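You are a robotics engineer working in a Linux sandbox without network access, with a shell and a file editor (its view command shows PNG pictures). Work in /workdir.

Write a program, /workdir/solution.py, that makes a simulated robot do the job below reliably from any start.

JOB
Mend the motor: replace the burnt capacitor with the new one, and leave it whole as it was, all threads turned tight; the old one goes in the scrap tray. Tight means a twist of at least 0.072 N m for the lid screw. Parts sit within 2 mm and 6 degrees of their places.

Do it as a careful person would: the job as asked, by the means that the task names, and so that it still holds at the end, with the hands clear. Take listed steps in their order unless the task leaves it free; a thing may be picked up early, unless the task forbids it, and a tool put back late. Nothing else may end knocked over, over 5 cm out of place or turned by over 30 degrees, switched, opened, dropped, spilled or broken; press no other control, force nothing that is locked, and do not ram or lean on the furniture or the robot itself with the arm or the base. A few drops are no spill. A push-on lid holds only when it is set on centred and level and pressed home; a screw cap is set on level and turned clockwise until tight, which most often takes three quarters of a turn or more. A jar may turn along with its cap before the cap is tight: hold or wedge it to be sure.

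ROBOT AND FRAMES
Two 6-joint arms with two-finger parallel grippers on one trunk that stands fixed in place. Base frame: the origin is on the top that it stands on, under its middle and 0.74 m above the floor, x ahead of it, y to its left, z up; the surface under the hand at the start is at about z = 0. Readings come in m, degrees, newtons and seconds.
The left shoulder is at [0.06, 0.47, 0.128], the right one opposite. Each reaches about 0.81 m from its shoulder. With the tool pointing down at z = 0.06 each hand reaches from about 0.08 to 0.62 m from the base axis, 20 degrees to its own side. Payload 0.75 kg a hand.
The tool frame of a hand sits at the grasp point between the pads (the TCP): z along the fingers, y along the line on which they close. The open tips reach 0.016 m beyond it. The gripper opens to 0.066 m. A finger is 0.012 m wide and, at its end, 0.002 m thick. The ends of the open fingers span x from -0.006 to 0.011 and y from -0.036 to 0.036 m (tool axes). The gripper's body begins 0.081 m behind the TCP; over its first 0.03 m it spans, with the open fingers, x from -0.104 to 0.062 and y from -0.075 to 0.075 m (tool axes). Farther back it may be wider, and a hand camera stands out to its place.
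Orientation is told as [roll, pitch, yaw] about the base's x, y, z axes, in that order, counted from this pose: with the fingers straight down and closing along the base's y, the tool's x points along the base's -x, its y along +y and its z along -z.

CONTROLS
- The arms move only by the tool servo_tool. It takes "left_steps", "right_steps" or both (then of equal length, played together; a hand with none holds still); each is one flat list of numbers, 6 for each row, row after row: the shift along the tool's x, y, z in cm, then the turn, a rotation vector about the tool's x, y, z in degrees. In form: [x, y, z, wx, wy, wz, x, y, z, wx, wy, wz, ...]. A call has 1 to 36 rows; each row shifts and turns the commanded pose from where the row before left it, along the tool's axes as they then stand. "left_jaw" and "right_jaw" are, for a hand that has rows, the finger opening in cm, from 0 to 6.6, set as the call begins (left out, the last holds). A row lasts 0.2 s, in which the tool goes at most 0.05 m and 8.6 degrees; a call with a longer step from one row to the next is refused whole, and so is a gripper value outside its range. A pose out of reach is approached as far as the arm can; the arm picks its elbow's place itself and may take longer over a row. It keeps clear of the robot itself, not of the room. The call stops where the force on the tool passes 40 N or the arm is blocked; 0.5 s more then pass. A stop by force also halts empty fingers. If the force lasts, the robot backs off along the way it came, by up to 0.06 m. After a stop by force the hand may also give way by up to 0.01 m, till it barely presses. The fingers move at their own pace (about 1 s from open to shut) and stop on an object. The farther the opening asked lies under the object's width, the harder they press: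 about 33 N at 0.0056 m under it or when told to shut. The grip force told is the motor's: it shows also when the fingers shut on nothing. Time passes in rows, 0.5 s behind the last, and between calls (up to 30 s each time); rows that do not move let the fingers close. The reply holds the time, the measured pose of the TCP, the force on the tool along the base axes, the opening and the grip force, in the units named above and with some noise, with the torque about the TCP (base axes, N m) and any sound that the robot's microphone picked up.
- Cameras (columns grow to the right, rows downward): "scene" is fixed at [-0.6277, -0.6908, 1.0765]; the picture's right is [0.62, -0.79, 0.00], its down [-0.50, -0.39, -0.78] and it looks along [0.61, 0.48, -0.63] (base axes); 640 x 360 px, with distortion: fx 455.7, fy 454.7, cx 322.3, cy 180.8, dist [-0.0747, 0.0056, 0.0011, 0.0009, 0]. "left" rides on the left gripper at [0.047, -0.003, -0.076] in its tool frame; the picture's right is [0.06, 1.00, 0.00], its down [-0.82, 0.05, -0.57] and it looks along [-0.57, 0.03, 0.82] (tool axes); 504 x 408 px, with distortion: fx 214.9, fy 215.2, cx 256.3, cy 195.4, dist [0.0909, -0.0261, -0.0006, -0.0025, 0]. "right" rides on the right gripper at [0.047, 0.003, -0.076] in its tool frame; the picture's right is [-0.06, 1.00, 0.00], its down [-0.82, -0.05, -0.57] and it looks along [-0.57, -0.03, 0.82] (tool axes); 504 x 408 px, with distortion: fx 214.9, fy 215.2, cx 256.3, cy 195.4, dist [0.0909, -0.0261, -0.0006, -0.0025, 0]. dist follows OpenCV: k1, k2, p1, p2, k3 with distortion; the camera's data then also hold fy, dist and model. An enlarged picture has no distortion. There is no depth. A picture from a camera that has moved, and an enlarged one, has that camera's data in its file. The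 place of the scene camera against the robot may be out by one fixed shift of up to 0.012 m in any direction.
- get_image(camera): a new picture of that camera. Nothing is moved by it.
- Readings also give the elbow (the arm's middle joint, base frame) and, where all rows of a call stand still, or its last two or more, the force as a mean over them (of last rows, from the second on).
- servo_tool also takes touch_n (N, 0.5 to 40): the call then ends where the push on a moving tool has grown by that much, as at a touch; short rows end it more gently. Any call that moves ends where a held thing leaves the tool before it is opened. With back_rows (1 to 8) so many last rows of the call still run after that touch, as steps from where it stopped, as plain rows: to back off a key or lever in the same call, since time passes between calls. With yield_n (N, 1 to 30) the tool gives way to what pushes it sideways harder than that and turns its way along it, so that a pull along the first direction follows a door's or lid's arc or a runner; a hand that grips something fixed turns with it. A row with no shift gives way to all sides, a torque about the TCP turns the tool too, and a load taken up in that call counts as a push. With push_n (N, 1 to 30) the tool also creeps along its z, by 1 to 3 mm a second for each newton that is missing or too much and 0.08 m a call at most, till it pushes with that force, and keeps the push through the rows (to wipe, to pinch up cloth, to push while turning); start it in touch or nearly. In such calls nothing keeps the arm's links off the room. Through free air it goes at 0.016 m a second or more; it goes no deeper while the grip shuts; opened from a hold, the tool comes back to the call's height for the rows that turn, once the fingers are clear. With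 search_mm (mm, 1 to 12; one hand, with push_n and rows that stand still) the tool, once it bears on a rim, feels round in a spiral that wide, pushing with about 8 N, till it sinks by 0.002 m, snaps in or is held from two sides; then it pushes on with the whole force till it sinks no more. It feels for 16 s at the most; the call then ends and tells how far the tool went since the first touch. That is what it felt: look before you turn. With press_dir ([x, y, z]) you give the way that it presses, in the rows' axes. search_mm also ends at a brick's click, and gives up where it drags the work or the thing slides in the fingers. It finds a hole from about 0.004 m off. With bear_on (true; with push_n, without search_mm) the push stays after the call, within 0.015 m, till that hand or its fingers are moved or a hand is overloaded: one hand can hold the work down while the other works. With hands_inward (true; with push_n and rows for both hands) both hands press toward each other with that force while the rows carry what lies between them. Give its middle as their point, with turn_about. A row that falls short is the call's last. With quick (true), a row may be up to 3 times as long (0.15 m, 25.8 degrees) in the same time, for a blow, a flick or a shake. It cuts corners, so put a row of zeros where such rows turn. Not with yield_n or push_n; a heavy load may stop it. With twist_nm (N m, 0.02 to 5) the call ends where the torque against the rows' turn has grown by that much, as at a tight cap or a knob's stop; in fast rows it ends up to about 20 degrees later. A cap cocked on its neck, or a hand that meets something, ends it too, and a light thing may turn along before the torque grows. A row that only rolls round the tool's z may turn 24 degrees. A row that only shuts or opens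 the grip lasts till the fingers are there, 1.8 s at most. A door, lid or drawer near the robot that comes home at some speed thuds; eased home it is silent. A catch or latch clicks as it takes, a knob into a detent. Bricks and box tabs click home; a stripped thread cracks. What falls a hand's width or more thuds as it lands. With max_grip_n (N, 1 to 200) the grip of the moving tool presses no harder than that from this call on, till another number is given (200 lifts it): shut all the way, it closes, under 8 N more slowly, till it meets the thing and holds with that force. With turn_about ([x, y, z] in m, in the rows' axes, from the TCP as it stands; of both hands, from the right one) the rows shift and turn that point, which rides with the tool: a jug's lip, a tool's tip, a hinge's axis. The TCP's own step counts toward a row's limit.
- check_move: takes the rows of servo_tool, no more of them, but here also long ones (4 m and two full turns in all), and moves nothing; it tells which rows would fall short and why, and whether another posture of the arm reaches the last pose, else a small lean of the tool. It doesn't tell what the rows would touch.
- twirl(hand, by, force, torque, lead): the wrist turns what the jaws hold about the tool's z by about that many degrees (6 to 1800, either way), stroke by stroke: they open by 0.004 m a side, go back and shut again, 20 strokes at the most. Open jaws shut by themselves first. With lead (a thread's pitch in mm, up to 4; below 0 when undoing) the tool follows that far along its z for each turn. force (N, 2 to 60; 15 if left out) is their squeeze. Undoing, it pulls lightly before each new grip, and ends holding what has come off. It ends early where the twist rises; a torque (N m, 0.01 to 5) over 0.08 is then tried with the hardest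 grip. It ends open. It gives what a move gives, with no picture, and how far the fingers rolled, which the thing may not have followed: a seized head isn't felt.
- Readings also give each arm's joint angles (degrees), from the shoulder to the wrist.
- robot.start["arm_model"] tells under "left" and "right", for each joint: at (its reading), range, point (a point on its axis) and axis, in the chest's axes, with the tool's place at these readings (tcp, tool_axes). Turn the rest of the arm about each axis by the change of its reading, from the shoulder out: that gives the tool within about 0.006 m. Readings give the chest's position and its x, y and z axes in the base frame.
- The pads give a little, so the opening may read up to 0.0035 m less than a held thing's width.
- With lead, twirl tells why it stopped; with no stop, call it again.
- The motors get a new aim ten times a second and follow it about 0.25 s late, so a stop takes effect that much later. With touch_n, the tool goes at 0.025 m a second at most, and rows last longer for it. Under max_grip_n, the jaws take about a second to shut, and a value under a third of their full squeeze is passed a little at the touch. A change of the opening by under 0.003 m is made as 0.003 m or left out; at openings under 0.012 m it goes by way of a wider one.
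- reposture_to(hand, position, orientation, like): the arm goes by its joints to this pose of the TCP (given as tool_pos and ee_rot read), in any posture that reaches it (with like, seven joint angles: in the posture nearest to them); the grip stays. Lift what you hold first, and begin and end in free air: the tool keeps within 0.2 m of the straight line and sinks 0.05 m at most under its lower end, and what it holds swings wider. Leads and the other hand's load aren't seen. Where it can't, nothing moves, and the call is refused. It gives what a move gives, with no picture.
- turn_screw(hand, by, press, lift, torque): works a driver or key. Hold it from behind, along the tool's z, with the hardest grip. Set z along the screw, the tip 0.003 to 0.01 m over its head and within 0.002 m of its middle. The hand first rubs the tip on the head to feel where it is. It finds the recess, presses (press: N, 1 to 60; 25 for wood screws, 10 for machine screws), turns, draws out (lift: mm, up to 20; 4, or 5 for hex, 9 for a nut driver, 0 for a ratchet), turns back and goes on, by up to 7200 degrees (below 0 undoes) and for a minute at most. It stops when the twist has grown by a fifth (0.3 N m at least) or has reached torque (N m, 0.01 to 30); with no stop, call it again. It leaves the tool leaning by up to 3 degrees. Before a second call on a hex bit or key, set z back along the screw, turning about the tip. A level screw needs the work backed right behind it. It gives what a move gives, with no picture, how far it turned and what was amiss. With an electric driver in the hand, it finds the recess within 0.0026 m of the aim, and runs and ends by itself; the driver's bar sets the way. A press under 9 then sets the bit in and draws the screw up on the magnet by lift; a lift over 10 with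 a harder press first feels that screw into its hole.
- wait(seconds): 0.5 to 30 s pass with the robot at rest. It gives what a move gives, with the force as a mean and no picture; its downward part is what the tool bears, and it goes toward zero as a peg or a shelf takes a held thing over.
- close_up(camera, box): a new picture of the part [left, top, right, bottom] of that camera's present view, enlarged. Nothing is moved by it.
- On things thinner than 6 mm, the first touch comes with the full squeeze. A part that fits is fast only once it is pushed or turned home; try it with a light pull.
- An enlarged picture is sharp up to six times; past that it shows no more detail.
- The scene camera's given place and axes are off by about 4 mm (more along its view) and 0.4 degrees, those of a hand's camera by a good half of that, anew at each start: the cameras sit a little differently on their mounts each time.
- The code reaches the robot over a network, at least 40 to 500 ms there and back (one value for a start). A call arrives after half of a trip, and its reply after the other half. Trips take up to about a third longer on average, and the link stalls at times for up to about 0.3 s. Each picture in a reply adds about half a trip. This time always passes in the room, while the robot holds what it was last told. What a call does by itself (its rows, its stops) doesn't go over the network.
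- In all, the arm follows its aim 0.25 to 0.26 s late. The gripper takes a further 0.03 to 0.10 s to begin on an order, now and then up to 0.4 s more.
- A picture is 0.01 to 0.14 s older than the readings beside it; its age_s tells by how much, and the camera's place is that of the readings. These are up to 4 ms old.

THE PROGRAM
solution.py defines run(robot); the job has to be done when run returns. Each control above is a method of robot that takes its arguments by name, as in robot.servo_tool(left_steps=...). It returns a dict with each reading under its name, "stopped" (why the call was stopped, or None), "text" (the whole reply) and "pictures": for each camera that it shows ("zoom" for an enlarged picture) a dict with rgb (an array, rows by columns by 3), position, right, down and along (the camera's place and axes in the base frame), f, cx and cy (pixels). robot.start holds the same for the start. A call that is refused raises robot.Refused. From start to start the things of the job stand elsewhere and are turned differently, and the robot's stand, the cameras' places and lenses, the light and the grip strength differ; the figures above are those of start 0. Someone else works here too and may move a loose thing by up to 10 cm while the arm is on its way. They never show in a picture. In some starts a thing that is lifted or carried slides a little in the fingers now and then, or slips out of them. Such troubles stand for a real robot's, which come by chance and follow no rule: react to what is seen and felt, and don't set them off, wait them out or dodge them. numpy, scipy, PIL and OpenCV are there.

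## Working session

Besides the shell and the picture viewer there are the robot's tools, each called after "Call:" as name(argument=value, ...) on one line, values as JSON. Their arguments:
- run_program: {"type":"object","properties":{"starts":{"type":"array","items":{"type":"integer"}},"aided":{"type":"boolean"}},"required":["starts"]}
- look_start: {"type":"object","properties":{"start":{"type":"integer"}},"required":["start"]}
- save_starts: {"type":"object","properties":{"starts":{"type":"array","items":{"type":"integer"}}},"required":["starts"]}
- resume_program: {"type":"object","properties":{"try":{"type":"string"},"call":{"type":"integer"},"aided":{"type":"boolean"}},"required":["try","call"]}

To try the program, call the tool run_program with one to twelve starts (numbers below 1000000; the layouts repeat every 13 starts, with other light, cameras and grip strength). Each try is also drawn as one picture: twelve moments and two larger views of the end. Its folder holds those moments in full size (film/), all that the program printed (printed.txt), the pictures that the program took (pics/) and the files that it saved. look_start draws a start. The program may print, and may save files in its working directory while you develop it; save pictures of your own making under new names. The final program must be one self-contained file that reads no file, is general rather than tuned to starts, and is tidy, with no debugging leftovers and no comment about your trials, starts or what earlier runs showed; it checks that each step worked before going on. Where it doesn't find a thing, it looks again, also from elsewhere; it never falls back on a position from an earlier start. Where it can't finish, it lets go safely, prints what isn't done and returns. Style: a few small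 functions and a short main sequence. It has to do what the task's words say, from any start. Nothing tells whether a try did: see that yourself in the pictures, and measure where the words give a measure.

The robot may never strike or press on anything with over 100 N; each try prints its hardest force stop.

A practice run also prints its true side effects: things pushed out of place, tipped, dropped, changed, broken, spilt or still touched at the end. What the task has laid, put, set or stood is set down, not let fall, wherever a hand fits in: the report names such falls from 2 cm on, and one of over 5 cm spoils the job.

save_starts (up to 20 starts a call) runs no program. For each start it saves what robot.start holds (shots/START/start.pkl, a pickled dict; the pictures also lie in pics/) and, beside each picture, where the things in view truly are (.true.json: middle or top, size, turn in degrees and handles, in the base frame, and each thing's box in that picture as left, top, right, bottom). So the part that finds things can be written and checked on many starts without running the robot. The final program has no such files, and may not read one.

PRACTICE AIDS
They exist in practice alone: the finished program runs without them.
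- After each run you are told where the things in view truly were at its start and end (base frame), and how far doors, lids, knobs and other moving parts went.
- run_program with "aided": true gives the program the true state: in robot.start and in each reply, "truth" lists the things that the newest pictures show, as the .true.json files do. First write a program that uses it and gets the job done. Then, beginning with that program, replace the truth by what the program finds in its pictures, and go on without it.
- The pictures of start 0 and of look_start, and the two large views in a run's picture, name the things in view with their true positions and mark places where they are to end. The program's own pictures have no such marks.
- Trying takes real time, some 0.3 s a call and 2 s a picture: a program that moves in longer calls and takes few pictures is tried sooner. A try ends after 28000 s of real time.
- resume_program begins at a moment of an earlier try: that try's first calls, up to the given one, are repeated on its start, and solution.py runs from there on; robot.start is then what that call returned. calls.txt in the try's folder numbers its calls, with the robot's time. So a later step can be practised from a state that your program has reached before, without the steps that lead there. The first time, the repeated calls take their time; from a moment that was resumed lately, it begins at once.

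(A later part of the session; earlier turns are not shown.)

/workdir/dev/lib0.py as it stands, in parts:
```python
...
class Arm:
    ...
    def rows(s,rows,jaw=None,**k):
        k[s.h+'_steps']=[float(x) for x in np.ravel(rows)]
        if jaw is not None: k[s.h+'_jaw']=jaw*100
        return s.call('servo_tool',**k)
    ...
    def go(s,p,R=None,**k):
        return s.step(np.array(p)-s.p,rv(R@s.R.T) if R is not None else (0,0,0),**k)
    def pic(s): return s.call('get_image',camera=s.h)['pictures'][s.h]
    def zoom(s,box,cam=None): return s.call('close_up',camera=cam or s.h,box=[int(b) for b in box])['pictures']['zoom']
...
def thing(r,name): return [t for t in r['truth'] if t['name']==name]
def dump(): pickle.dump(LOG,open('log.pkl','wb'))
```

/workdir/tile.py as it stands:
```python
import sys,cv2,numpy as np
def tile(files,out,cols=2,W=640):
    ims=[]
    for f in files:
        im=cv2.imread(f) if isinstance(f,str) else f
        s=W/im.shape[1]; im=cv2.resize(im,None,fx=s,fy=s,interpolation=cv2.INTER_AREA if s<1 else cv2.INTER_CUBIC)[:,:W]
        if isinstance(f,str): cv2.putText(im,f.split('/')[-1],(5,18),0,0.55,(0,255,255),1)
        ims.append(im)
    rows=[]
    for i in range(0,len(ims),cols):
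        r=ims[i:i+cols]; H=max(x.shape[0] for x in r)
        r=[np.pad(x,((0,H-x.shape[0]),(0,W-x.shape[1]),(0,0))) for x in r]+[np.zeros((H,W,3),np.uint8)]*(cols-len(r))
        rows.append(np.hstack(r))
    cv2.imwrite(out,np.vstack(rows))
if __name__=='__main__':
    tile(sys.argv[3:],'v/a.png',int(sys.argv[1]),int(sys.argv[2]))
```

View /workdir/v/a.png

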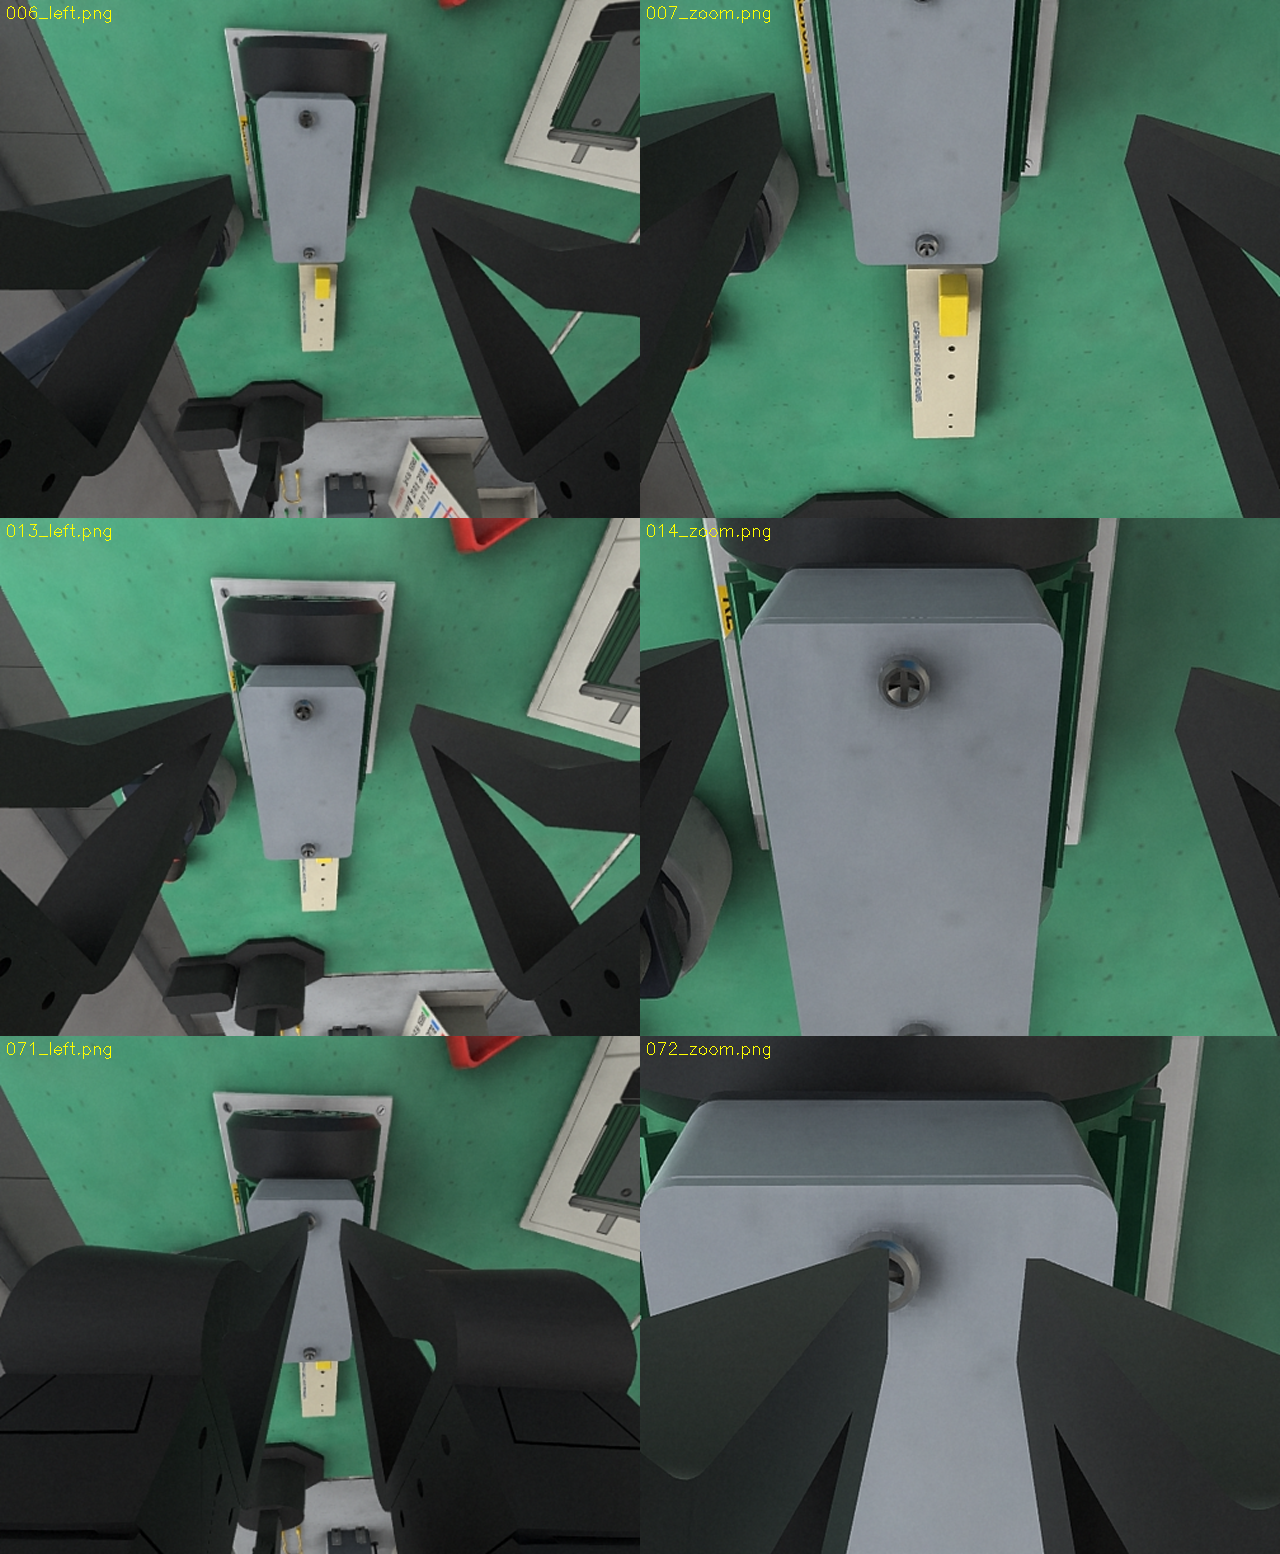

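```bash
cd /workdir; cat > dev/vis.py <<'E'
import numpy as np, cv2, pickle, json
from scipy.spatial.transform import Rotation as Rot
from scipy.ndimage import map_coordinates, gaussian_filter1d
from scipy.optimize import least_squares
np.set_printoptions(precision=4,suppress=True,linewidth=160)
R0=np.diag([-1.,1,-1])
def rpy(r,p,y): return Rot.from_euler('xyz',[r,p,y],degrees=True).as_matrix()@R0
def rv(R): return np.degrees(Rot.from_matrix(R).as_rotvec())
def vr(v): return Rot.from_rotvec(np.radians(v)).as_matrix()
def TT(R,p):
    T=np.eye(4);T[:3,:3]=R;T[:3,3]=p;return T
def camT(p):
    R=np.array([p['right'],p['down'],p['along']]).T
    u,_,v=np.linalg.svd(R); return TT(u@v,p['position'])
def project(p,T,X):
    c=(np.atleast_2d(X)-T[:3,3])@T[:3,:3]
    x,y=c[:,0]/c[:,2],c[:,1]/c[:,2]
    if 'dist' in p:
        k1,k2,p1,p2,k3=p['dist']; r=x*x+y*y; g=1+r*(k1+r*(k2+r*k3))
        x,y=x*g+2*p1*x*y+p2*(r+2*x*x),y*g+p1*(r+2*y*y)+2*p2*x*y
    return np.c_[p['cx']+p['f']*x,p['cy']+p.get('fy',p['f'])*y]
def rays(p,T,uv):
    K=np.array([[p['f'],0,p['cx']],[0,p.get('fy',p['f']),p['cy']],[0,0,1]])
    n=cv2.undistortPoints(np.array(uv,float).reshape(-1,1,2),K,np.array(p.get('dist',np.zeros(5)),float)).reshape(-1,2)
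    return np.c_[n,np.ones(len(n))]@T[:3,:3].T
def onplane(p,T,uv,z):
    d=rays(p,T,uv); return T[:3,3]+d*((z-T[2,3])/d[:,2])[:,None]
def seg(a,b,n):
    a,b=np.array(a,float),np.array(b,float); t=np.linspace(0,1,n)[:,None]
    return np.c_[a+(b-a)*t,np.tile((b-a)/np.linalg.norm(b-a),(n,1))]
def circ(c,r,n,a0=0,a1=360):
    a=np.radians(np.linspace(a0,a1,n,endpoint=False)); z=0*a
    return np.c_[c[0]+r*np.cos(a),c[1]+r*np.sin(a),c[2]+z,-np.sin(a),np.cos(a),z]
def rect(c,sx,sy,cut,step=0.002):
    x,y,z=c;a,b=sx/2,sy/2;nx=int((sx-2*cut)/step)+1;ny=int((sy-2*cut)/step)+1
    return np.vstack([seg([x-a+cut,y-b,z],[x+a-cut,y-b,z],nx),seg([x+a,y-b+cut,z],[x+a,y+b-cut,z],ny),seg([x+a-cut,y+b,z],[x-a+cut,y+b,z],nx),seg([x-a,y+b-cut,z],[x-a,y-b+cut,z],ny)])
def nudge(T,x):
    return TT(vr(x[3:])@T[:3,:3],T[:3,3]+x[:3])
def find_edges(p,T,E,rng,img):
    u=project(p,T,E[:,:3]); t=project(p,T,E[:,:3]+1e-4*E[:,3:6])-u; t/=np.linalg.norm(t,axis=1)[:,None]; n=np.c_[t[:,1],-t[:,0]]
    s=np.arange(-rng-1,rng+1.01,0.5)
    pr=0
    for k in (-1.5,0,1.5):
        q=u[:,None]+s[None,:,None]*n[:,None]+k*t[:,None]
        pr=pr+cv2.remap(img,q[...,0].astype('f4'),q[...,1].astype('f4'),cv2.INTER_LINEAR,borderMode=cv2.BORDER_REPLICATE)/3
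    g=np.linalg.norm(gaussian_filter1d(pr,1.6,axis=1,order=1),axis=2)*2
    gw=g*np.exp(-0.5*(s/rng)**2)
    i=gw[:,2:-2].argmax(1)+2; r=np.arange(len(u))
    a,b,c=g[r,i-1],g[r,i],g[r,i+1]
    off=s[i]+0.5*np.clip(0.5*(a-c)/np.minimum(a-2*b+c,-1e-9),-1,1)
    h,w=img.shape[:2]
    ok=(b>2)&(u[:,0]>2)&(u[:,0]<w-3)&(u[:,1]>2)&(u[:,1]<h-3)&(b>=a)&(b>=c)
    return u+off[:,None]*n,n,ok
def fit(pics,T,E,rngs=(12,8,5,3,2,2)):
    imgs=[p['rgb'].astype('f4') for p in pics]
    for rng in rngs:
        obs=[find_edges(p,T,E,rng,im) for p,im in zip(pics,imgs)]
        def res(x):
            Tx=nudge(T,x*[1e-3,1e-3,1e-3,1,1,1])
            return np.concatenate([((project(p,Tx,E[ok,:3])-q[ok])*n[ok]).sum(1) for p,(q,n,ok) in zip(pics,obs)]+[x*0.02])
        o=least_squares(res,np.zeros(6),loss='cauchy',f_scale=max(0.3,rng/6))
        T=nudge(T,o.x*[1e-3,1e-3,1e-3,1,1,1])
    r=o.fun[:-6]
    return T,(len(r),np.median(abs(r)),np.mean(abs(r)<0.7))
def draw(p,T,E,s=2):
    im=cv2.resize(p['rgb'][:,:,::-1],None,fx=s,fy=s,interpolation=cv2.INTER_CUBIC)
    for u in project(p,T,E[:,:3]):
        if np.all(abs(u)<5000): cv2.circle(im,tuple(np.round(((u+0.5)*s-0.5)*16).astype(int)),12,(0,0,255),-1,cv2.LINE_AA,4)
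    return im
def loadpic(path):
    p=json.load(open(path+'.json')); p={k:(np.array(v) if isinstance(v,list) else v) for k,v in p.items()}
    p['rgb']=cv2.imread(path+'.png')[:,:,::-1].copy(); return p
def ortho(p,T,x0,x1,y0,y1,z,res):
    """top view: x to the right, y up"""
    xs=np.arange(x0,x1,res); ys=np.arange(y1,y0,-res); X,Y=np.meshgrid(xs,ys)
    u=project(p,T,np.c_[X.ravel(),Y.ravel(),np.full(X.size,z)]).reshape(*X.shape,2).astype('f4')
    return cv2.remap(p['rgb'],u[...,0],u[...,1],cv2.INTER_CUBIC)
E
cat > t.py <<'E'
import sys; sys.path.insert(0,'dev')
from vis import *; from tile import tile
E=rect([0.14,0.1,0.162],0.056,0.112,0.007)
out=[]
for a,b,cs in (('006_left','007_zoom',[(257,97),(353,100),(345,262),(273,260)]),('013_left','014_zoom',[(243,168),(365,170),(353,342),(264,339)])):
    p=loadpic('runs/004_start3/pics/'+a); z=loadpic('runs/004_start3/pics/'+b)
    T0=camT(p); uv=(np.array(cs)+0.5)*504/640-0.5
    X=np.array([[0.112,0.156,0.162],[0.168,0.156,.162],[0.168,0.044,.162],[0.112,0.044,.162]])
    print(project(p,T0,X),uv)
    o=least_squares(lambda x:np.r_[(project(p,nudge(T0,x),X)-uv).ravel(),x[:3]*100,x[3:]*0.2],np.zeros(6))
    T,q=fit([p],nudge(T0,o.x),E,(4,3,2,2)); print(q,(T[:3,3]-T0[:3,3])*1000,rv(T[:3,:3]@T0[:3,:3].T))
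    T,q=fit([z],T,E,(4,3,2,2)) if a[:3]=='006' else (T,q); print(q,(T[:3,3]-T0[:3,3])*1000,rv(T[:3,:3]@T0[:3,:3].T))
    print({k:v for k,v in z.items() if k!='rgb'},z['rgb'].shape)
    out+=[draw(p,T,E),draw(z,T,E)]
tile(out,'v/a.png',2,640)
E
python3 t.py
```

```text
[[217.2909  67.0814]
 [298.61    73.2043]
 [278.5615 201.5916]
 [223.1086 198.8814]] [[202.2812  76.2812]
 [277.8813  78.6437]
 [271.5813 206.2188]
 [214.8812 204.6438]]
(138, np.float64(0.08866955011491201), np.float64(0.9565217391304348)) [ 4.6563  0.1773 -1.1758] [ 1.3736 -2.9124 -2.4707]
(108, np.float64(0.07069267453642855), np.float64(0.9166666666666666)) [ 7.5614  5.3843 -3.4444] [-0.0144 -2.0472 -2.6604]
{'position': array([0.1374, 0.1748, 0.3356]), 'right': array([ 0.9981,  0.0611, -0.0003]), 'down': array([ 0.0497, -0.8106,  0.5834]), 'along': array([ 0.0353, -0.5823, -0.8122]), 'f': 426.7, 'cx': 251.4, 'cy': 185.9, 'age_s': 0.024} (408, 504, 3)
[[203.8722 124.8387]
 [306.9291 131.381 ]
 [280.8978 262.0703]
 [214.2696 259.7746]] [[191.2562 132.1937]
 [287.3313 133.7688]
 [277.8813 269.2188]
 [207.7937 266.8562]]
(136, np.float64(0.07825895922872803), np.float64(1.0)) [ 5.2688 -3.4866  3.3481] [ 3.1139 -2.8402 -2.6454]
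(136, np.float64(0.07825895922872803), np.float64(1.0)) [ 5.2688 -3.4866  3.3481] [ 3.1139 -2.8402 -2.6454]
{'position': array([0.1374, 0.1941, 0.2796]), 'right': array([0.9981, 0.062 , 0.0032]), 'down': array([ 0.0488, -0.8165,  0.5753]), 'along': array([ 0.0382, -0.5741, -0.8179]), 'f': 556.4, 'cx': 252.0, 'cy': 242.4, 'age_s': 0.045} (408, 504, 3)
```

View /workdir/v/a.png

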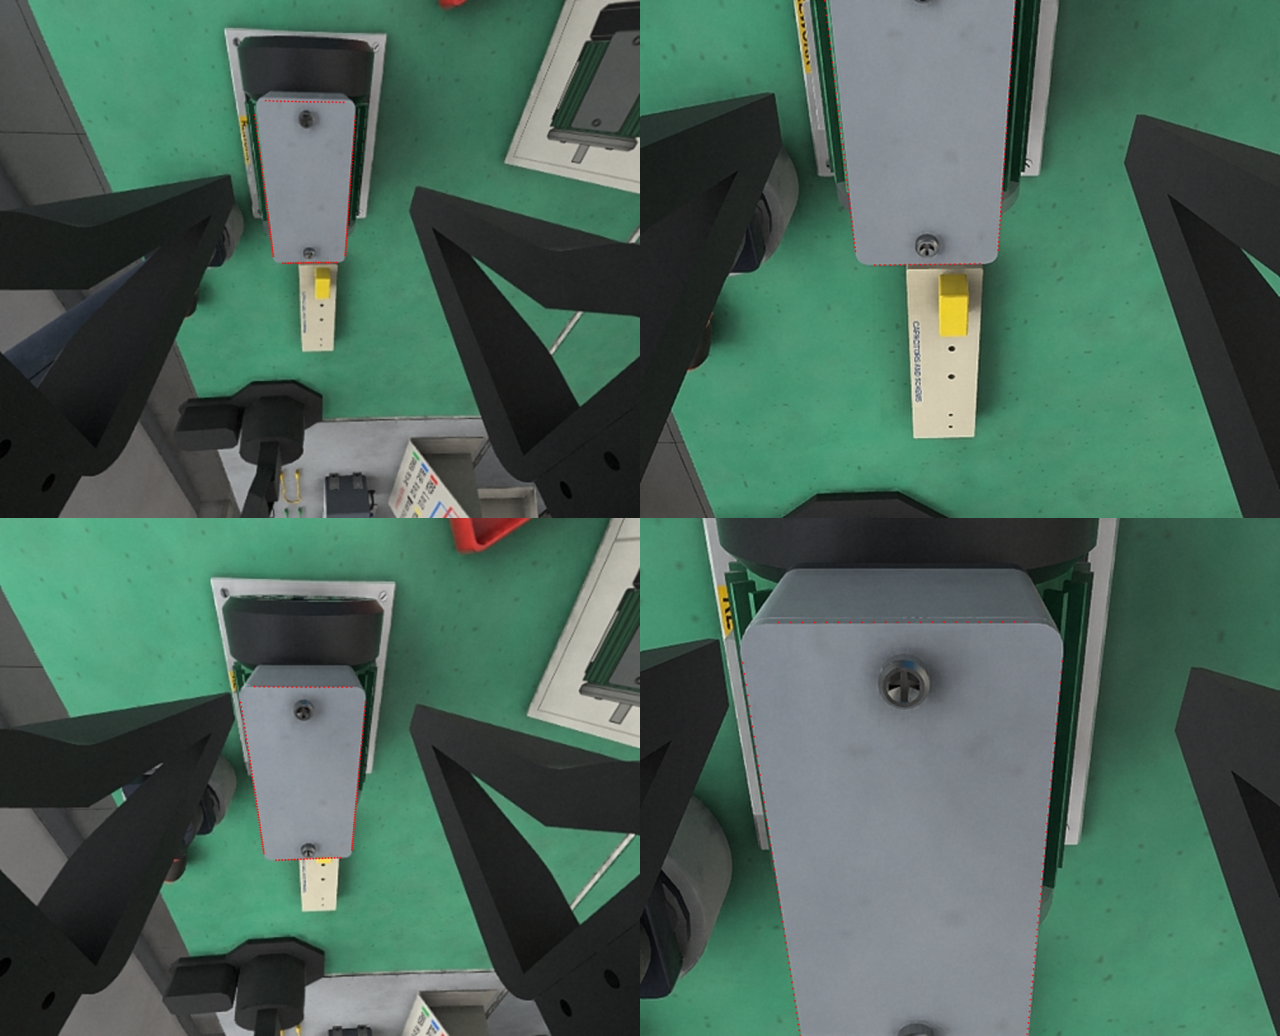

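```bash
cd /workdir; cat > dev/e.py <<'E'
def run(robot):
    L=Arm(robot,'left'); Rr=Arm(robot,'right'); y0=thing(robot.start,'terminal box lid')[0]['centre'][1]
    L.go([0.14,y0+0.12,0.33],rpy(0,0,-90))
    for p,o in (([0.14,0.03,0.30],(0,0,-90)),([0.14,0.046,0.21],(0,0,-90)),([0.14,-0.046,0.21],(0,0,-90)),([0.17,-0.046,0.24],(0,0,-135)),([0.17,0.0,0.24],(0,0,-180)),([0.17,0.06,0.24],(0,0,-135)),
                ([0.14,0.06,0.24],(0,0,-45)),([0.14,-0.04,0.24],(0,0,0)),([0.14,-0.02,0.24],(0,0,45)),([0.16,-0.02,0.24],(0,0,-45)),([0.156,-0.13,0.24],(-15,0,-90)),([0.156,-0.15,0.24],(0,20,-90)),([0.156,-0.15,0.24],(0,-20,-90)),([0.14,0.1,0.33],(0,0,-90))):
        p=np.array(p)+[0,y0,0]
        L.go(p,rpy(*o)); L.go(p,rpy(*o),still=2); L.pic(); print(p,o,L.p,L.last['left_ee_rot'])
    Rr.last=L.last
    Rr.go([0.2,-0.3,0.25],rpy(0,0,60))
    for p,o in (([0.156,-0.25,0.2],(0,0,90)),([0.156,-0.183,0.12],(0,0,90)),([0.156,-0.183,0.085],(0,0,90)),([0.156,-0.25,0.09],(0,0,90)),([0.156,-0.25,0.1],(0,0,45)),([0.156,-0.25,0.1],(0,0,0)),([0.1,-0.28,0.2],(0,0,90)),([0.25,-0.3,0.2],(0,0,60))):
        p=np.array(p)+[0,y0,0]
        Rr.go(p,rpy(*o)); Rr.go(p,rpy(*o),still=2); Rr.pic(); print(p,o,Rr.p,Rr.last['right_ee_rot'])
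    Rr.go([0.3,-0.25,0.12],rpy(0,0,30))
    for j in (0.066,0.04,0.02,0.01,0):
        Rr.rows([0]*6,jaw=j); Rr.pic(); Rr.zoom([170,110,340,250])
    L.last=Rr.last
    L.go([0.3,0.0,0.33],rpy(0,0,-90));L.go([0.3,0.0,0.15],rpy(0,0,-90))
    for j in (0.066,0.04,0.02,0.01,0):
        L.rows([0]*6,jaw=j); L.pic(); L.zoom([170,110,340,250])
    dump()
E
cat dev/lib0.py dev/e.py > solution.py
```

```text
(no output)
```

Call:
run_program(starts=[3], aided=true)

```text
start 3: the program ran to its end; ended at 88 s after 101 calls; force stops 0; side effects: none; picture: runs/005_start3/film.png
truly, at the start (base frame, m): terminal box lid middle [0.14, 0.1, 0.142], turned -90.0 degrees; new capacitor middle [0.156, -0.083, 0.034], turned -90.0 degrees; scrap top [0.273, 0.29, 0.004], turned -59.0 degrees; leaflet middle [0.469, 0.287, 0.133], turned -89.0 degrees; scrap tray middle [0.273, 0.29, 0.015], turned -59.0 degrees; returned motor middle [0.14, 0.092, 0.072], turned -90.0 degrees
truly, at the end (base frame, m): terminal box lid middle [0.14, 0.1, 0.142], turned -90.0 degrees; new capacitor middle [0.156, -0.083, 0.034], turned -90.0 degrees; scrap top [0.273, 0.29, 0.004], turned -59.0 degrees; returned motor middle [0.14, 0.092, 0.072], turned -90.0 degrees; scrap tray middle [0.273, 0.29, 0.015], turned -59.0 degrees; leaflet middle [0.469, 0.287, 0.133], turned -89.0 degrees; stubby screwdriver middle [-0.044, -0.109, 0.017], turned 71.0 degrees
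[0.14 0.13 0.3 ] (0, 0, -90) [0.139  0.1282 0.3003] [-0.2, -0.1, -90.0]
[0.14  0.146 0.21 ] (0, 0, -90) [0.1401 0.1456 0.2089] [0.2, 0.0, -90.0]
[0.14  0.054 0.21 ] (0, 0, -90) [0.1391 0.0529 0.2107] [-0.2, 0.0, -90.1]
[0.17  0.054 0.24 ] (0, 0, -135) [0.1695 0.0536 0.2413] [0.0, 0.1, -135.0]
[0.17 0.1  0.24] (0, 0, -180) [0.171  0.101  0.2408] [0.2, 0.0, 179.7]
[0.17 0.16 0.24] (0, 0, -135) [0.1702 0.1605 0.2402] [0.1, -0.2, -135.1]
[0.14 0.16 0.24] (0, 0, -45) [0.1397 0.1596 0.2394] [0.0, -0.2, -44.5]
[0.14 0.06 0.24] (0, 0, 0) [0.1396 0.0592 0.2399] [-0.1, 0.0, 0.3]
[0.14 0.08 0.24] (0, 0, 45) [0.1397 0.0804 0.2405] [0.0, 0.0, 45.4]
[0.16 0.08 0.24] (0, 0, -45) [0.1606 0.0803 0.247 ] [-0.5, -0.9, -45.4]
[ 0.156 -0.03   0.24 ] (-15, 0, -90) [ 0.1576 -0.0317  0.2318] [-15.3, 1.0, -90.3]
[ 0.156 -0.05   0.24 ] (0, 20, -90) [ 0.1571 -0.0303  0.2412] [-14.6, -0.1, -90.6]
[ 0.156 -0.05   0.24 ] (0, -20, -90) [ 0.156  -0.0493  0.2372] [0.1, -19.6, -90.1]
[0.14 0.2  0.33] (0, 0, -90) [0.1385 0.2067 0.3337] [0.3, -0.6, -89.8]
[ 0.156 -0.15   0.2  ] (0, 0, 90) [ 0.1553 -0.1473  0.1993] [0.1, 0.1, 90.7]
[ 0.156 -0.083  0.12 ] (0, 0, 90) [ 0.1559 -0.0828  0.1198] [0.1, 0.1, 89.7]
[ 0.156 -0.083  0.085] (0, 0, 90) [ 0.1556 -0.0826  0.0826] [-0.1, -0.2, 90.1]
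[ 0.156 -0.15   0.09 ] (0, 0, 90) [ 0.1558 -0.1522  0.0903] [0.0, 0.2, 90.3]
[ 0.156 -0.15   0.1  ] (0, 0, 45) [ 0.1568 -0.1507  0.1009] [0.1, 0.1, 44.8]
[ 0.156 -0.15   0.1  ] (0, 0, 0) [ 0.1561 -0.15    0.1013] [0.1, -0.4, -0.3]
[ 0.1  -0.18  0.2 ] (0, 0, 90) [ 0.0992 -0.18    0.1999] [0.0, 0.1, 90.3]
[ 0.25 -0.2   0.2 ] (0, 0, 60) [ 0.2512 -0.2004  0.2013] [0.0, -0.1, 59.4]
```

```bash
cd /workdir; ls runs/005_start3/pics/*.png | wc -l;  python3 tile.py 4 380 $(ls runs/005_start3/pics/*.png | tail -n +4 | head -22 | sed '4d;10d')
```

```text
45
```

View /workdir/v/a.png

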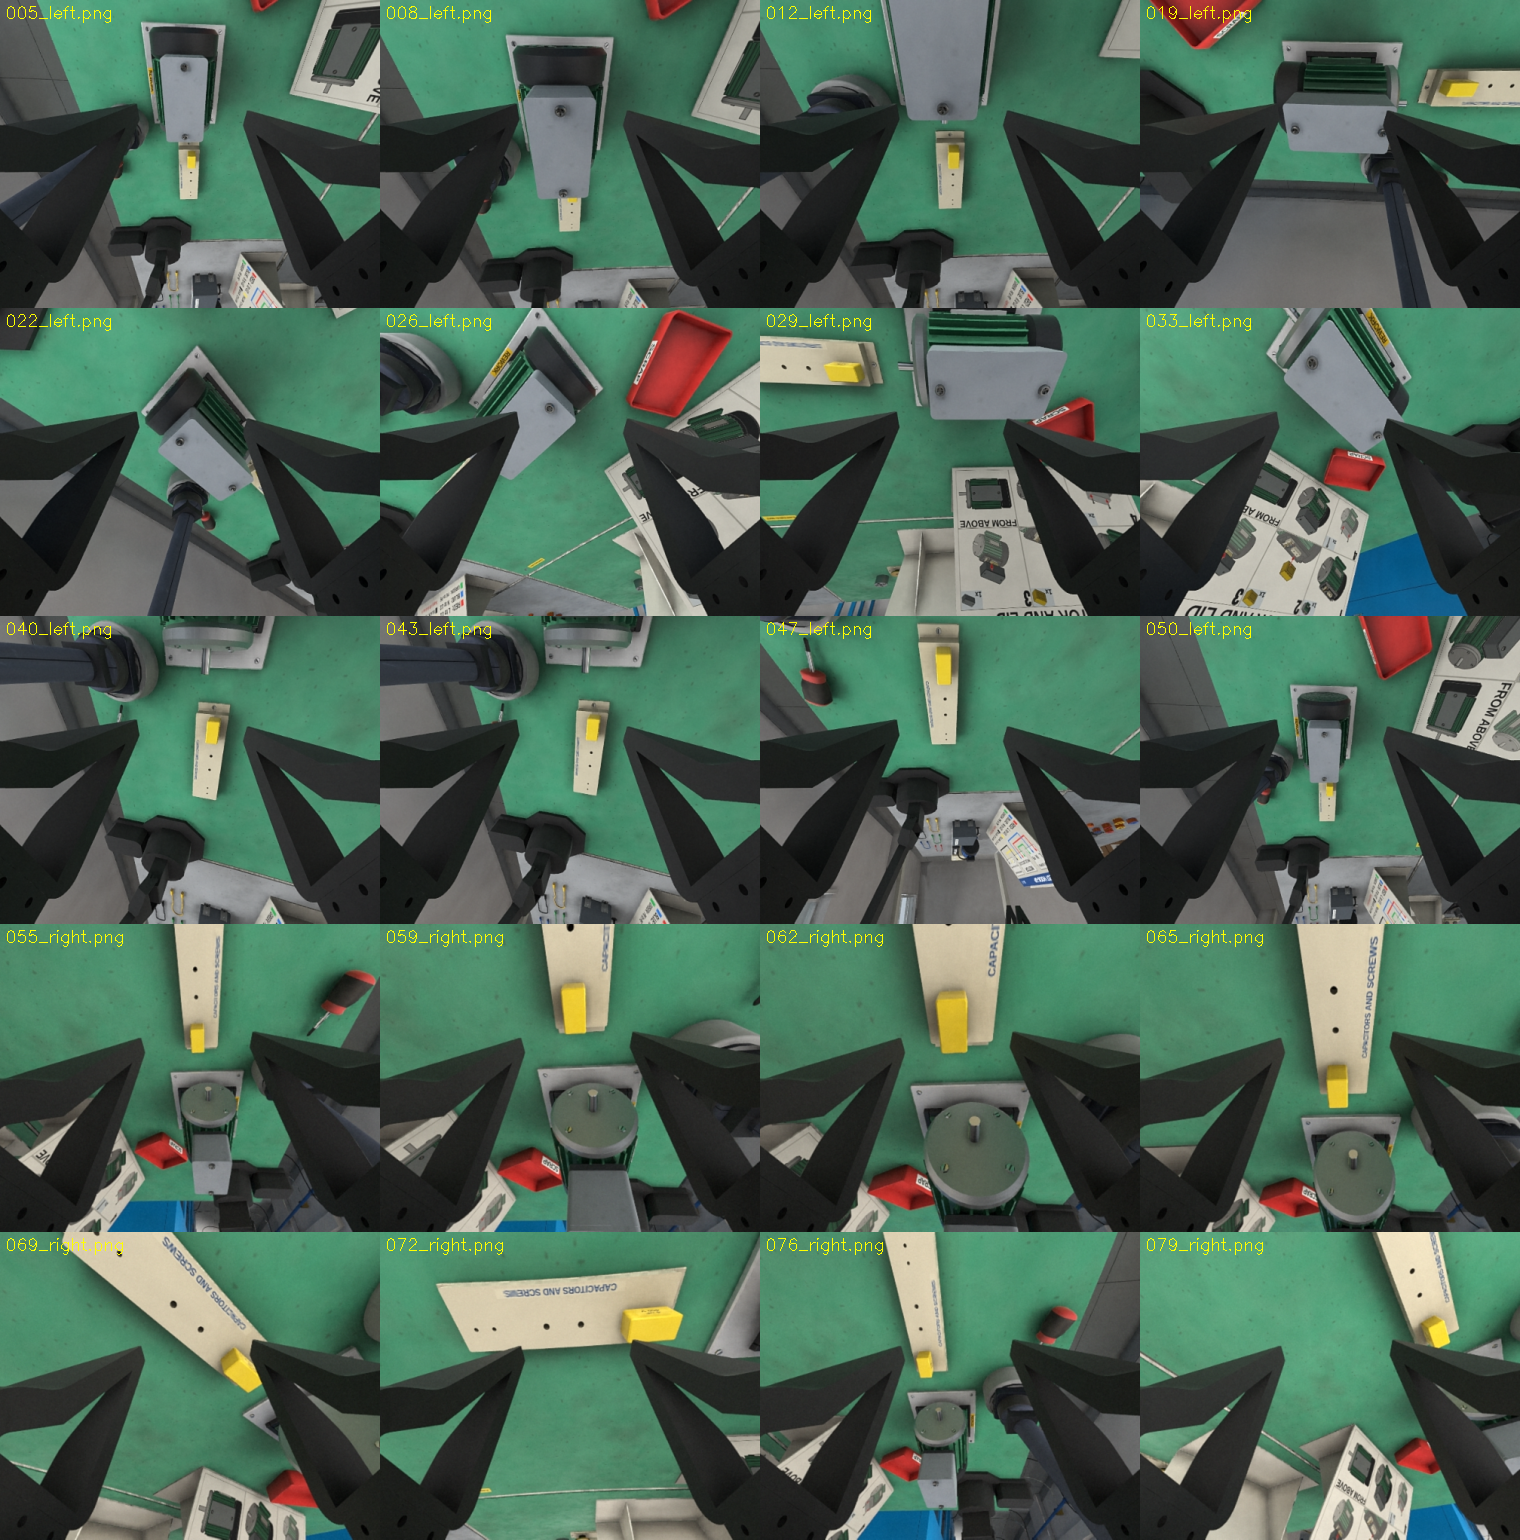

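```bash
cd /workdir; cat >> dev/vis.py <<'E'
class Kin:
    def __init__(s,start,h):
        m=start['arm_model'][h]; k=[0,1,3,4,5,6]; c=np.array(start['chest position'])
        s.q0=np.array(m['at'])[k]; s.pt=np.array(m['point'])[k]+[0,0,0.128]; s.ax=np.array(m['axis'])[k]; s.ax/=np.linalg.norm(s.ax,axis=1)[:,None]
        u,_,v=np.linalg.svd(np.array(m['tool_axes']).T); s.T0=TT(u@v,np.array(m['tcp'])+[0,0,0.128])
    def fk(s,q,full=False):
        T=np.eye(4); A=[];P=[]
        for a,p,d in zip(s.ax,s.pt,np.array(q)-s.q0):
            A.append(T[:3,:3]@a);P.append(T[:3,:3]@p+T[:3,3])
            R=vr(a*d); T=T@TT(R,p-R@p)
        T=T@s.T0
        return (T,np.array(A),np.array(P)) if full else T
def q6(r,h): return np.array(r[h+'_joint angles'])[[0,1,3,4,5,6]]
def toolT(r,h): return TT(rpy(*r[h+'_ee_rot']),r[h+'_tool_pos'])
def views(path):
    log=pickle.load(open(path+'/log.pkl','rb')); out=[]; last=None
    for n,k,r in log:
        if 'left_tool_pos' in r: last=r
        for c,p in r.get('pictures',{}).items(): out.append((k.get('camera',c),c,p,last))
    return out
E
cat > t.py <<'E'
import sys; sys.path.insert(0,'dev')
from vis import *; from tile import tile
st=pickle.load(open('shots/3/start.pkl','rb')); K=Kin(st,'left')
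V=views('runs/005_start3')
for h,c,p,r in V[:14:2]:
    T=K.fk(q6(r,h)); Tt=toolT(r,h); print((T[:3,3]-Tt[:3,3])*1000,rv(T[:3,:3]@Tt[:3,:3].T),(np.linalg.inv(Tt)@camT(p))[:3,3])
E=rect([0.14,0.1,0.162],0.056,0.112,0.007)
p=V[0][2]
T,q=fit([p],nudge(camT(p),np.array([.005,0,0,1.8,-2.9,-2.5])),E,(6,4,3,2,2)); print(q,(T[:3,3]-camT(p)[:3,3])*1000,rv(T[:3,:3]@camT(p)[:3,:3].T))
def grid(im,x0,y1,res):
    im=im[:,:,::-1].copy()
    for x in np.arange(np.ceil(x0*50)/50,x0+im.shape[1]*res,0.02): u=int((x-x0)/res); cv2.line(im,(u,0),(u,12),(0,0,255)); cv2.putText(im,'%d'%round(x*1000),(u-10,24),0,0.35,(0,0,255))
    for y in np.arange(np.floor(y1*50)/50,y1-im.shape[0]*res,-0.02): v=int((y1-y)/res); cv2.line(im,(0,v),(12,v),(0,0,255)); cv2.putText(im,'%d'%round(y*1000),(14,v+4),0,0.35,(0,0,255))
    return im
cv2.imwrite('v/a.png',np.hstack([grid(ortho(p,T,0.03,0.25,-0.3,0.24,z,0.0006),0.03,0.24,0.0006) for z in (0.008,0.025)]))
E
python3 t.py
```

```text
[ 0.0247 -0.3889  0.0351] [-0.0816 -0.0378  0.003 ] [ 0.0474 -0.0026 -0.0754]
[-0.1923  0.2381  0.0535] [ 0.0197  0.0114 -0.0531] [ 0.0474 -0.0023 -0.0757]
[-0.3475  0.0779  0.1186] [ 0.0146 -0.0166 -0.0507] [ 0.0481 -0.0027 -0.0755]
[ 0.1126 -0.0431  0.357 ] [-0.0803  0.0567  0.049 ] [ 0.0473 -0.0026 -0.0757]
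[-0.0603 -0.0059 -0.0833] [-0.0801  0.0412  0.0421] [ 0.0474 -0.0035 -0.0754]
[ 0.571   0.2818 -0.3668] [ 0.0631 -0.0359  0.0602] [ 0.0477 -0.0027 -0.0756]
[ 0.4771  0.2111 -0.5941] [ 0.1475  0.0079 -0.0354] [ 0.0474 -0.0022 -0.0756]
(137, np.float64(0.06451043154564418), np.float64(0.9124087591240876)) [ 55.3629  -5.4981 -10.2968] [ 2.7094 11.3889 -2.3912]
```

View /workdir/v/a.png

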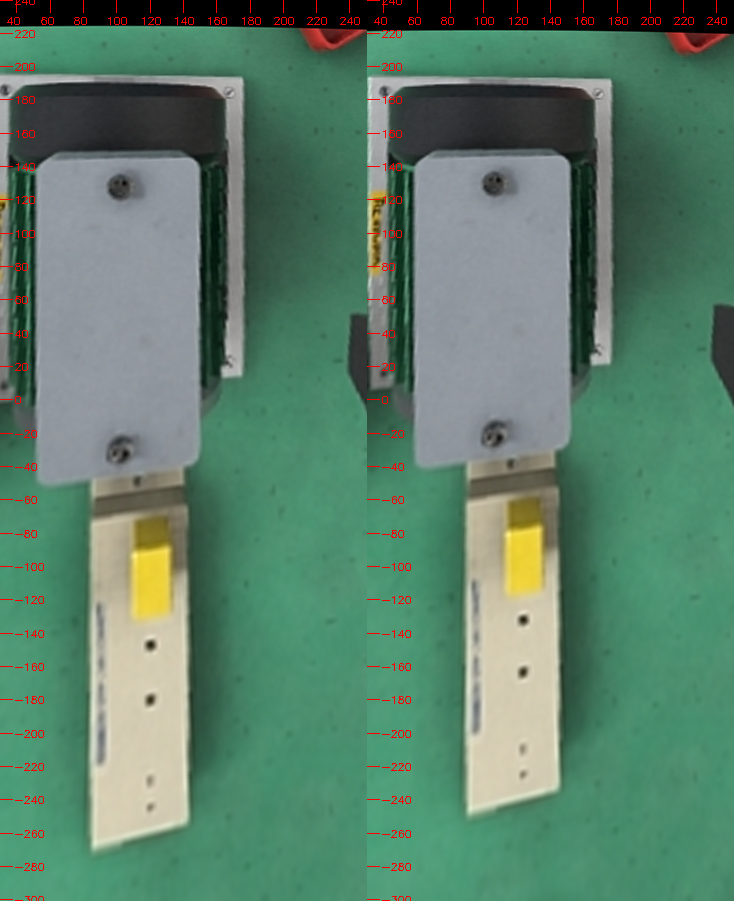

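```bash
cd /workdir; cat > ba.py <<'E'
import sys; sys.path.insert(0,'dev')
from vis import *; from tile import tile
st=pickle.load(open('shots/3/start.pkl','rb')); K={h:Kin(st,h) for h in ('left','right')}
V=views('runs/005_start3')
def fmask(p):
    im=p['rgb'].astype(int); m=((im[...,1]-im[...,0]<25)&(im.max(2)<90)).astype('u1'); m[:140]=0; m[330:]=1
    m=cv2.morphologyEx(m,cv2.MORPH_OPEN,np.ones((3,3)))
    return cv2.dilate(m,np.ones((9,9)))>0
M={'right':fmask(V[22][2]),'left':fmask(V[32][2])}
VL=[v for v in V[:14]]
def pred(h,p,r,dq,cam):
    q=q6(r,h); D=K[h].fk(q+dq)@np.linalg.inv(K[h].fk(q))
    return D@camT(p)@TT(vr(cam[3:]),cam[:3]*1e-3)
E=rect([0.14,0.1,0.162],0.056,0.112,0.007)
def vis(h,p,T,E):
    u=project(p,T,E[:,:3]); i=np.clip(np.round(u).astype(int),0,[503,407]); return ~M[h][i[:,1],i[:,0]]
if __name__=='__main__':
    # init from the two hand-marked views
    x=np.zeros(12)
    W=views('runs/004_start3')
    X=np.array([[0.112,0.156,0.162],[0.168,0.156,.162],[0.168,0.044,.162],[0.112,0.044,.162]])
    obs=[(W[0],(np.array([(257,97),(353,100),(345,262),(273,260)])+.5)*504/640-.5,X),(W[2],(np.array([(243,168),(365,170),(353,342),(264,339)])+.5)*504/640-.5,X)]
    S=np.array([[0.14,0.146,0.164],[0.14,0.054,0.164]])
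    for i,uv in ((4,[(1296-1140,129),(1383-1140,131)]),(8,[(1045-760,390-308),(941-760,390-308)]),(5,[(181,440-308),(235,489-308)])):
        obs.append((V[i if i!=8 else 7],(np.array(uv)+.5)*504/380-.5,S))
    o=least_squares(lambda x:np.concatenate([(project(v[2],pred('left',v[2],v[3],x[:6],x[6:]),X)-uv).ravel() for v,uv,X in obs]+[x[:6]*.3,x[6:9]*.5,x[9:]*4]),x); x=o.x; print(x,np.abs(o.fun).max())
    for rng in (8,5,3,2,2):
        ob=[]
        for h,c,p,r in VL[:10]+VL[13:]:
            T=pred(h,p,r,x[:6],x[6:]); q,n,ok=find_edges(p,T,E,rng,p['rgb'].astype('f4')); ok&=vis(h,p,T,E); ob.append((p,r,q[ok],n[ok],E[ok,:3]))
        o=least_squares(lambda x:np.concatenate([((project(p,pred('left',p,r,x[:6],x[6:]),X)-q)*n).sum(1) for p,r,q,n,X in ob]+[x[:6]*.3,x[6:9]*.5,x[9:]*4]),x,loss='cauchy',f_scale=rng/4); x=o.x
        print(x,np.median(abs(o.fun)),np.percentile(abs(o.fun),90))
    np.save('dev/xl.npy',x)
    def grid(im,x0,y1,res):
        im=im[:,:,::-1].copy()
        for x in np.arange(np.ceil(x0*50)/50,x0+im.shape[1]*res,0.02): u=int((x-x0)/res); cv2.line(im,(u,0),(u,12),(0,0,255)); cv2.putText(im,'%d'%round(x*1000),(u-10,24),0,0.35,(0,0,255))
        for y in np.arange(np.floor(y1*50)/50,y1-im.shape[0]*res,-0.02): v=int((y1-y)/res); cv2.line(im,(0,v),(12,v),(0,0,255)); cv2.putText(im,'%d'%round(y*1000),(14,v+4),0,0.35,(0,0,255))
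        return im
    cv2.imwrite('v/a.png',np.hstack([grid(ortho(V[i][2],pred('left',V[i][2],V[i][3],x[:6],x[6:]),0.03,0.25,-0.3,0.24,z,0.0006),0.03,0.24,0.0006) for i,z in ((0,0.008),(10,0.008),(10,0.025),(12,0.025))]))
E
python3 ba.py
```

```text
[ 0.4115  0.8219 -0.386  -2.6733  1.4508 -2.1448  1.0232  4.1582 -1.0686 -0.0055 -0.1583 -0.1182] 3.4851259600658864
[ 0.3535  0.9886 -0.3608 -2.5953  1.3515 -2.1731  1.5478  4.7164 -1.6736  0.0791 -0.0959 -0.0849] 0.20931494752100607 1.0016635692338336
[ 0.3907  1.0045 -0.3775 -2.6357  1.3658 -2.1434  1.7028  4.5795 -1.874   0.0378 -0.1252 -0.1105] 0.19229701542417518 0.6568068884365558
[ 0.3792  1.0139 -0.4418 -2.6168  1.4223 -2.1388  1.637   4.4619 -1.6743  0.0489 -0.1068 -0.0885] 0.16706356029110803 0.5669242584179844
[ 0.3666  1.01   -0.4498 -2.6004  1.4308 -2.1303  1.6003  4.4839 -1.6608  0.0648 -0.0999 -0.0691] 0.1490386039837105 0.53508268014516
[ 0.3689  0.988  -0.4564 -2.5997  1.4309 -2.1276  1.5992  4.4132 -1.4937  0.0779 -0.1    -0.0652] 0.14752046750604902 0.5512089891794053
```

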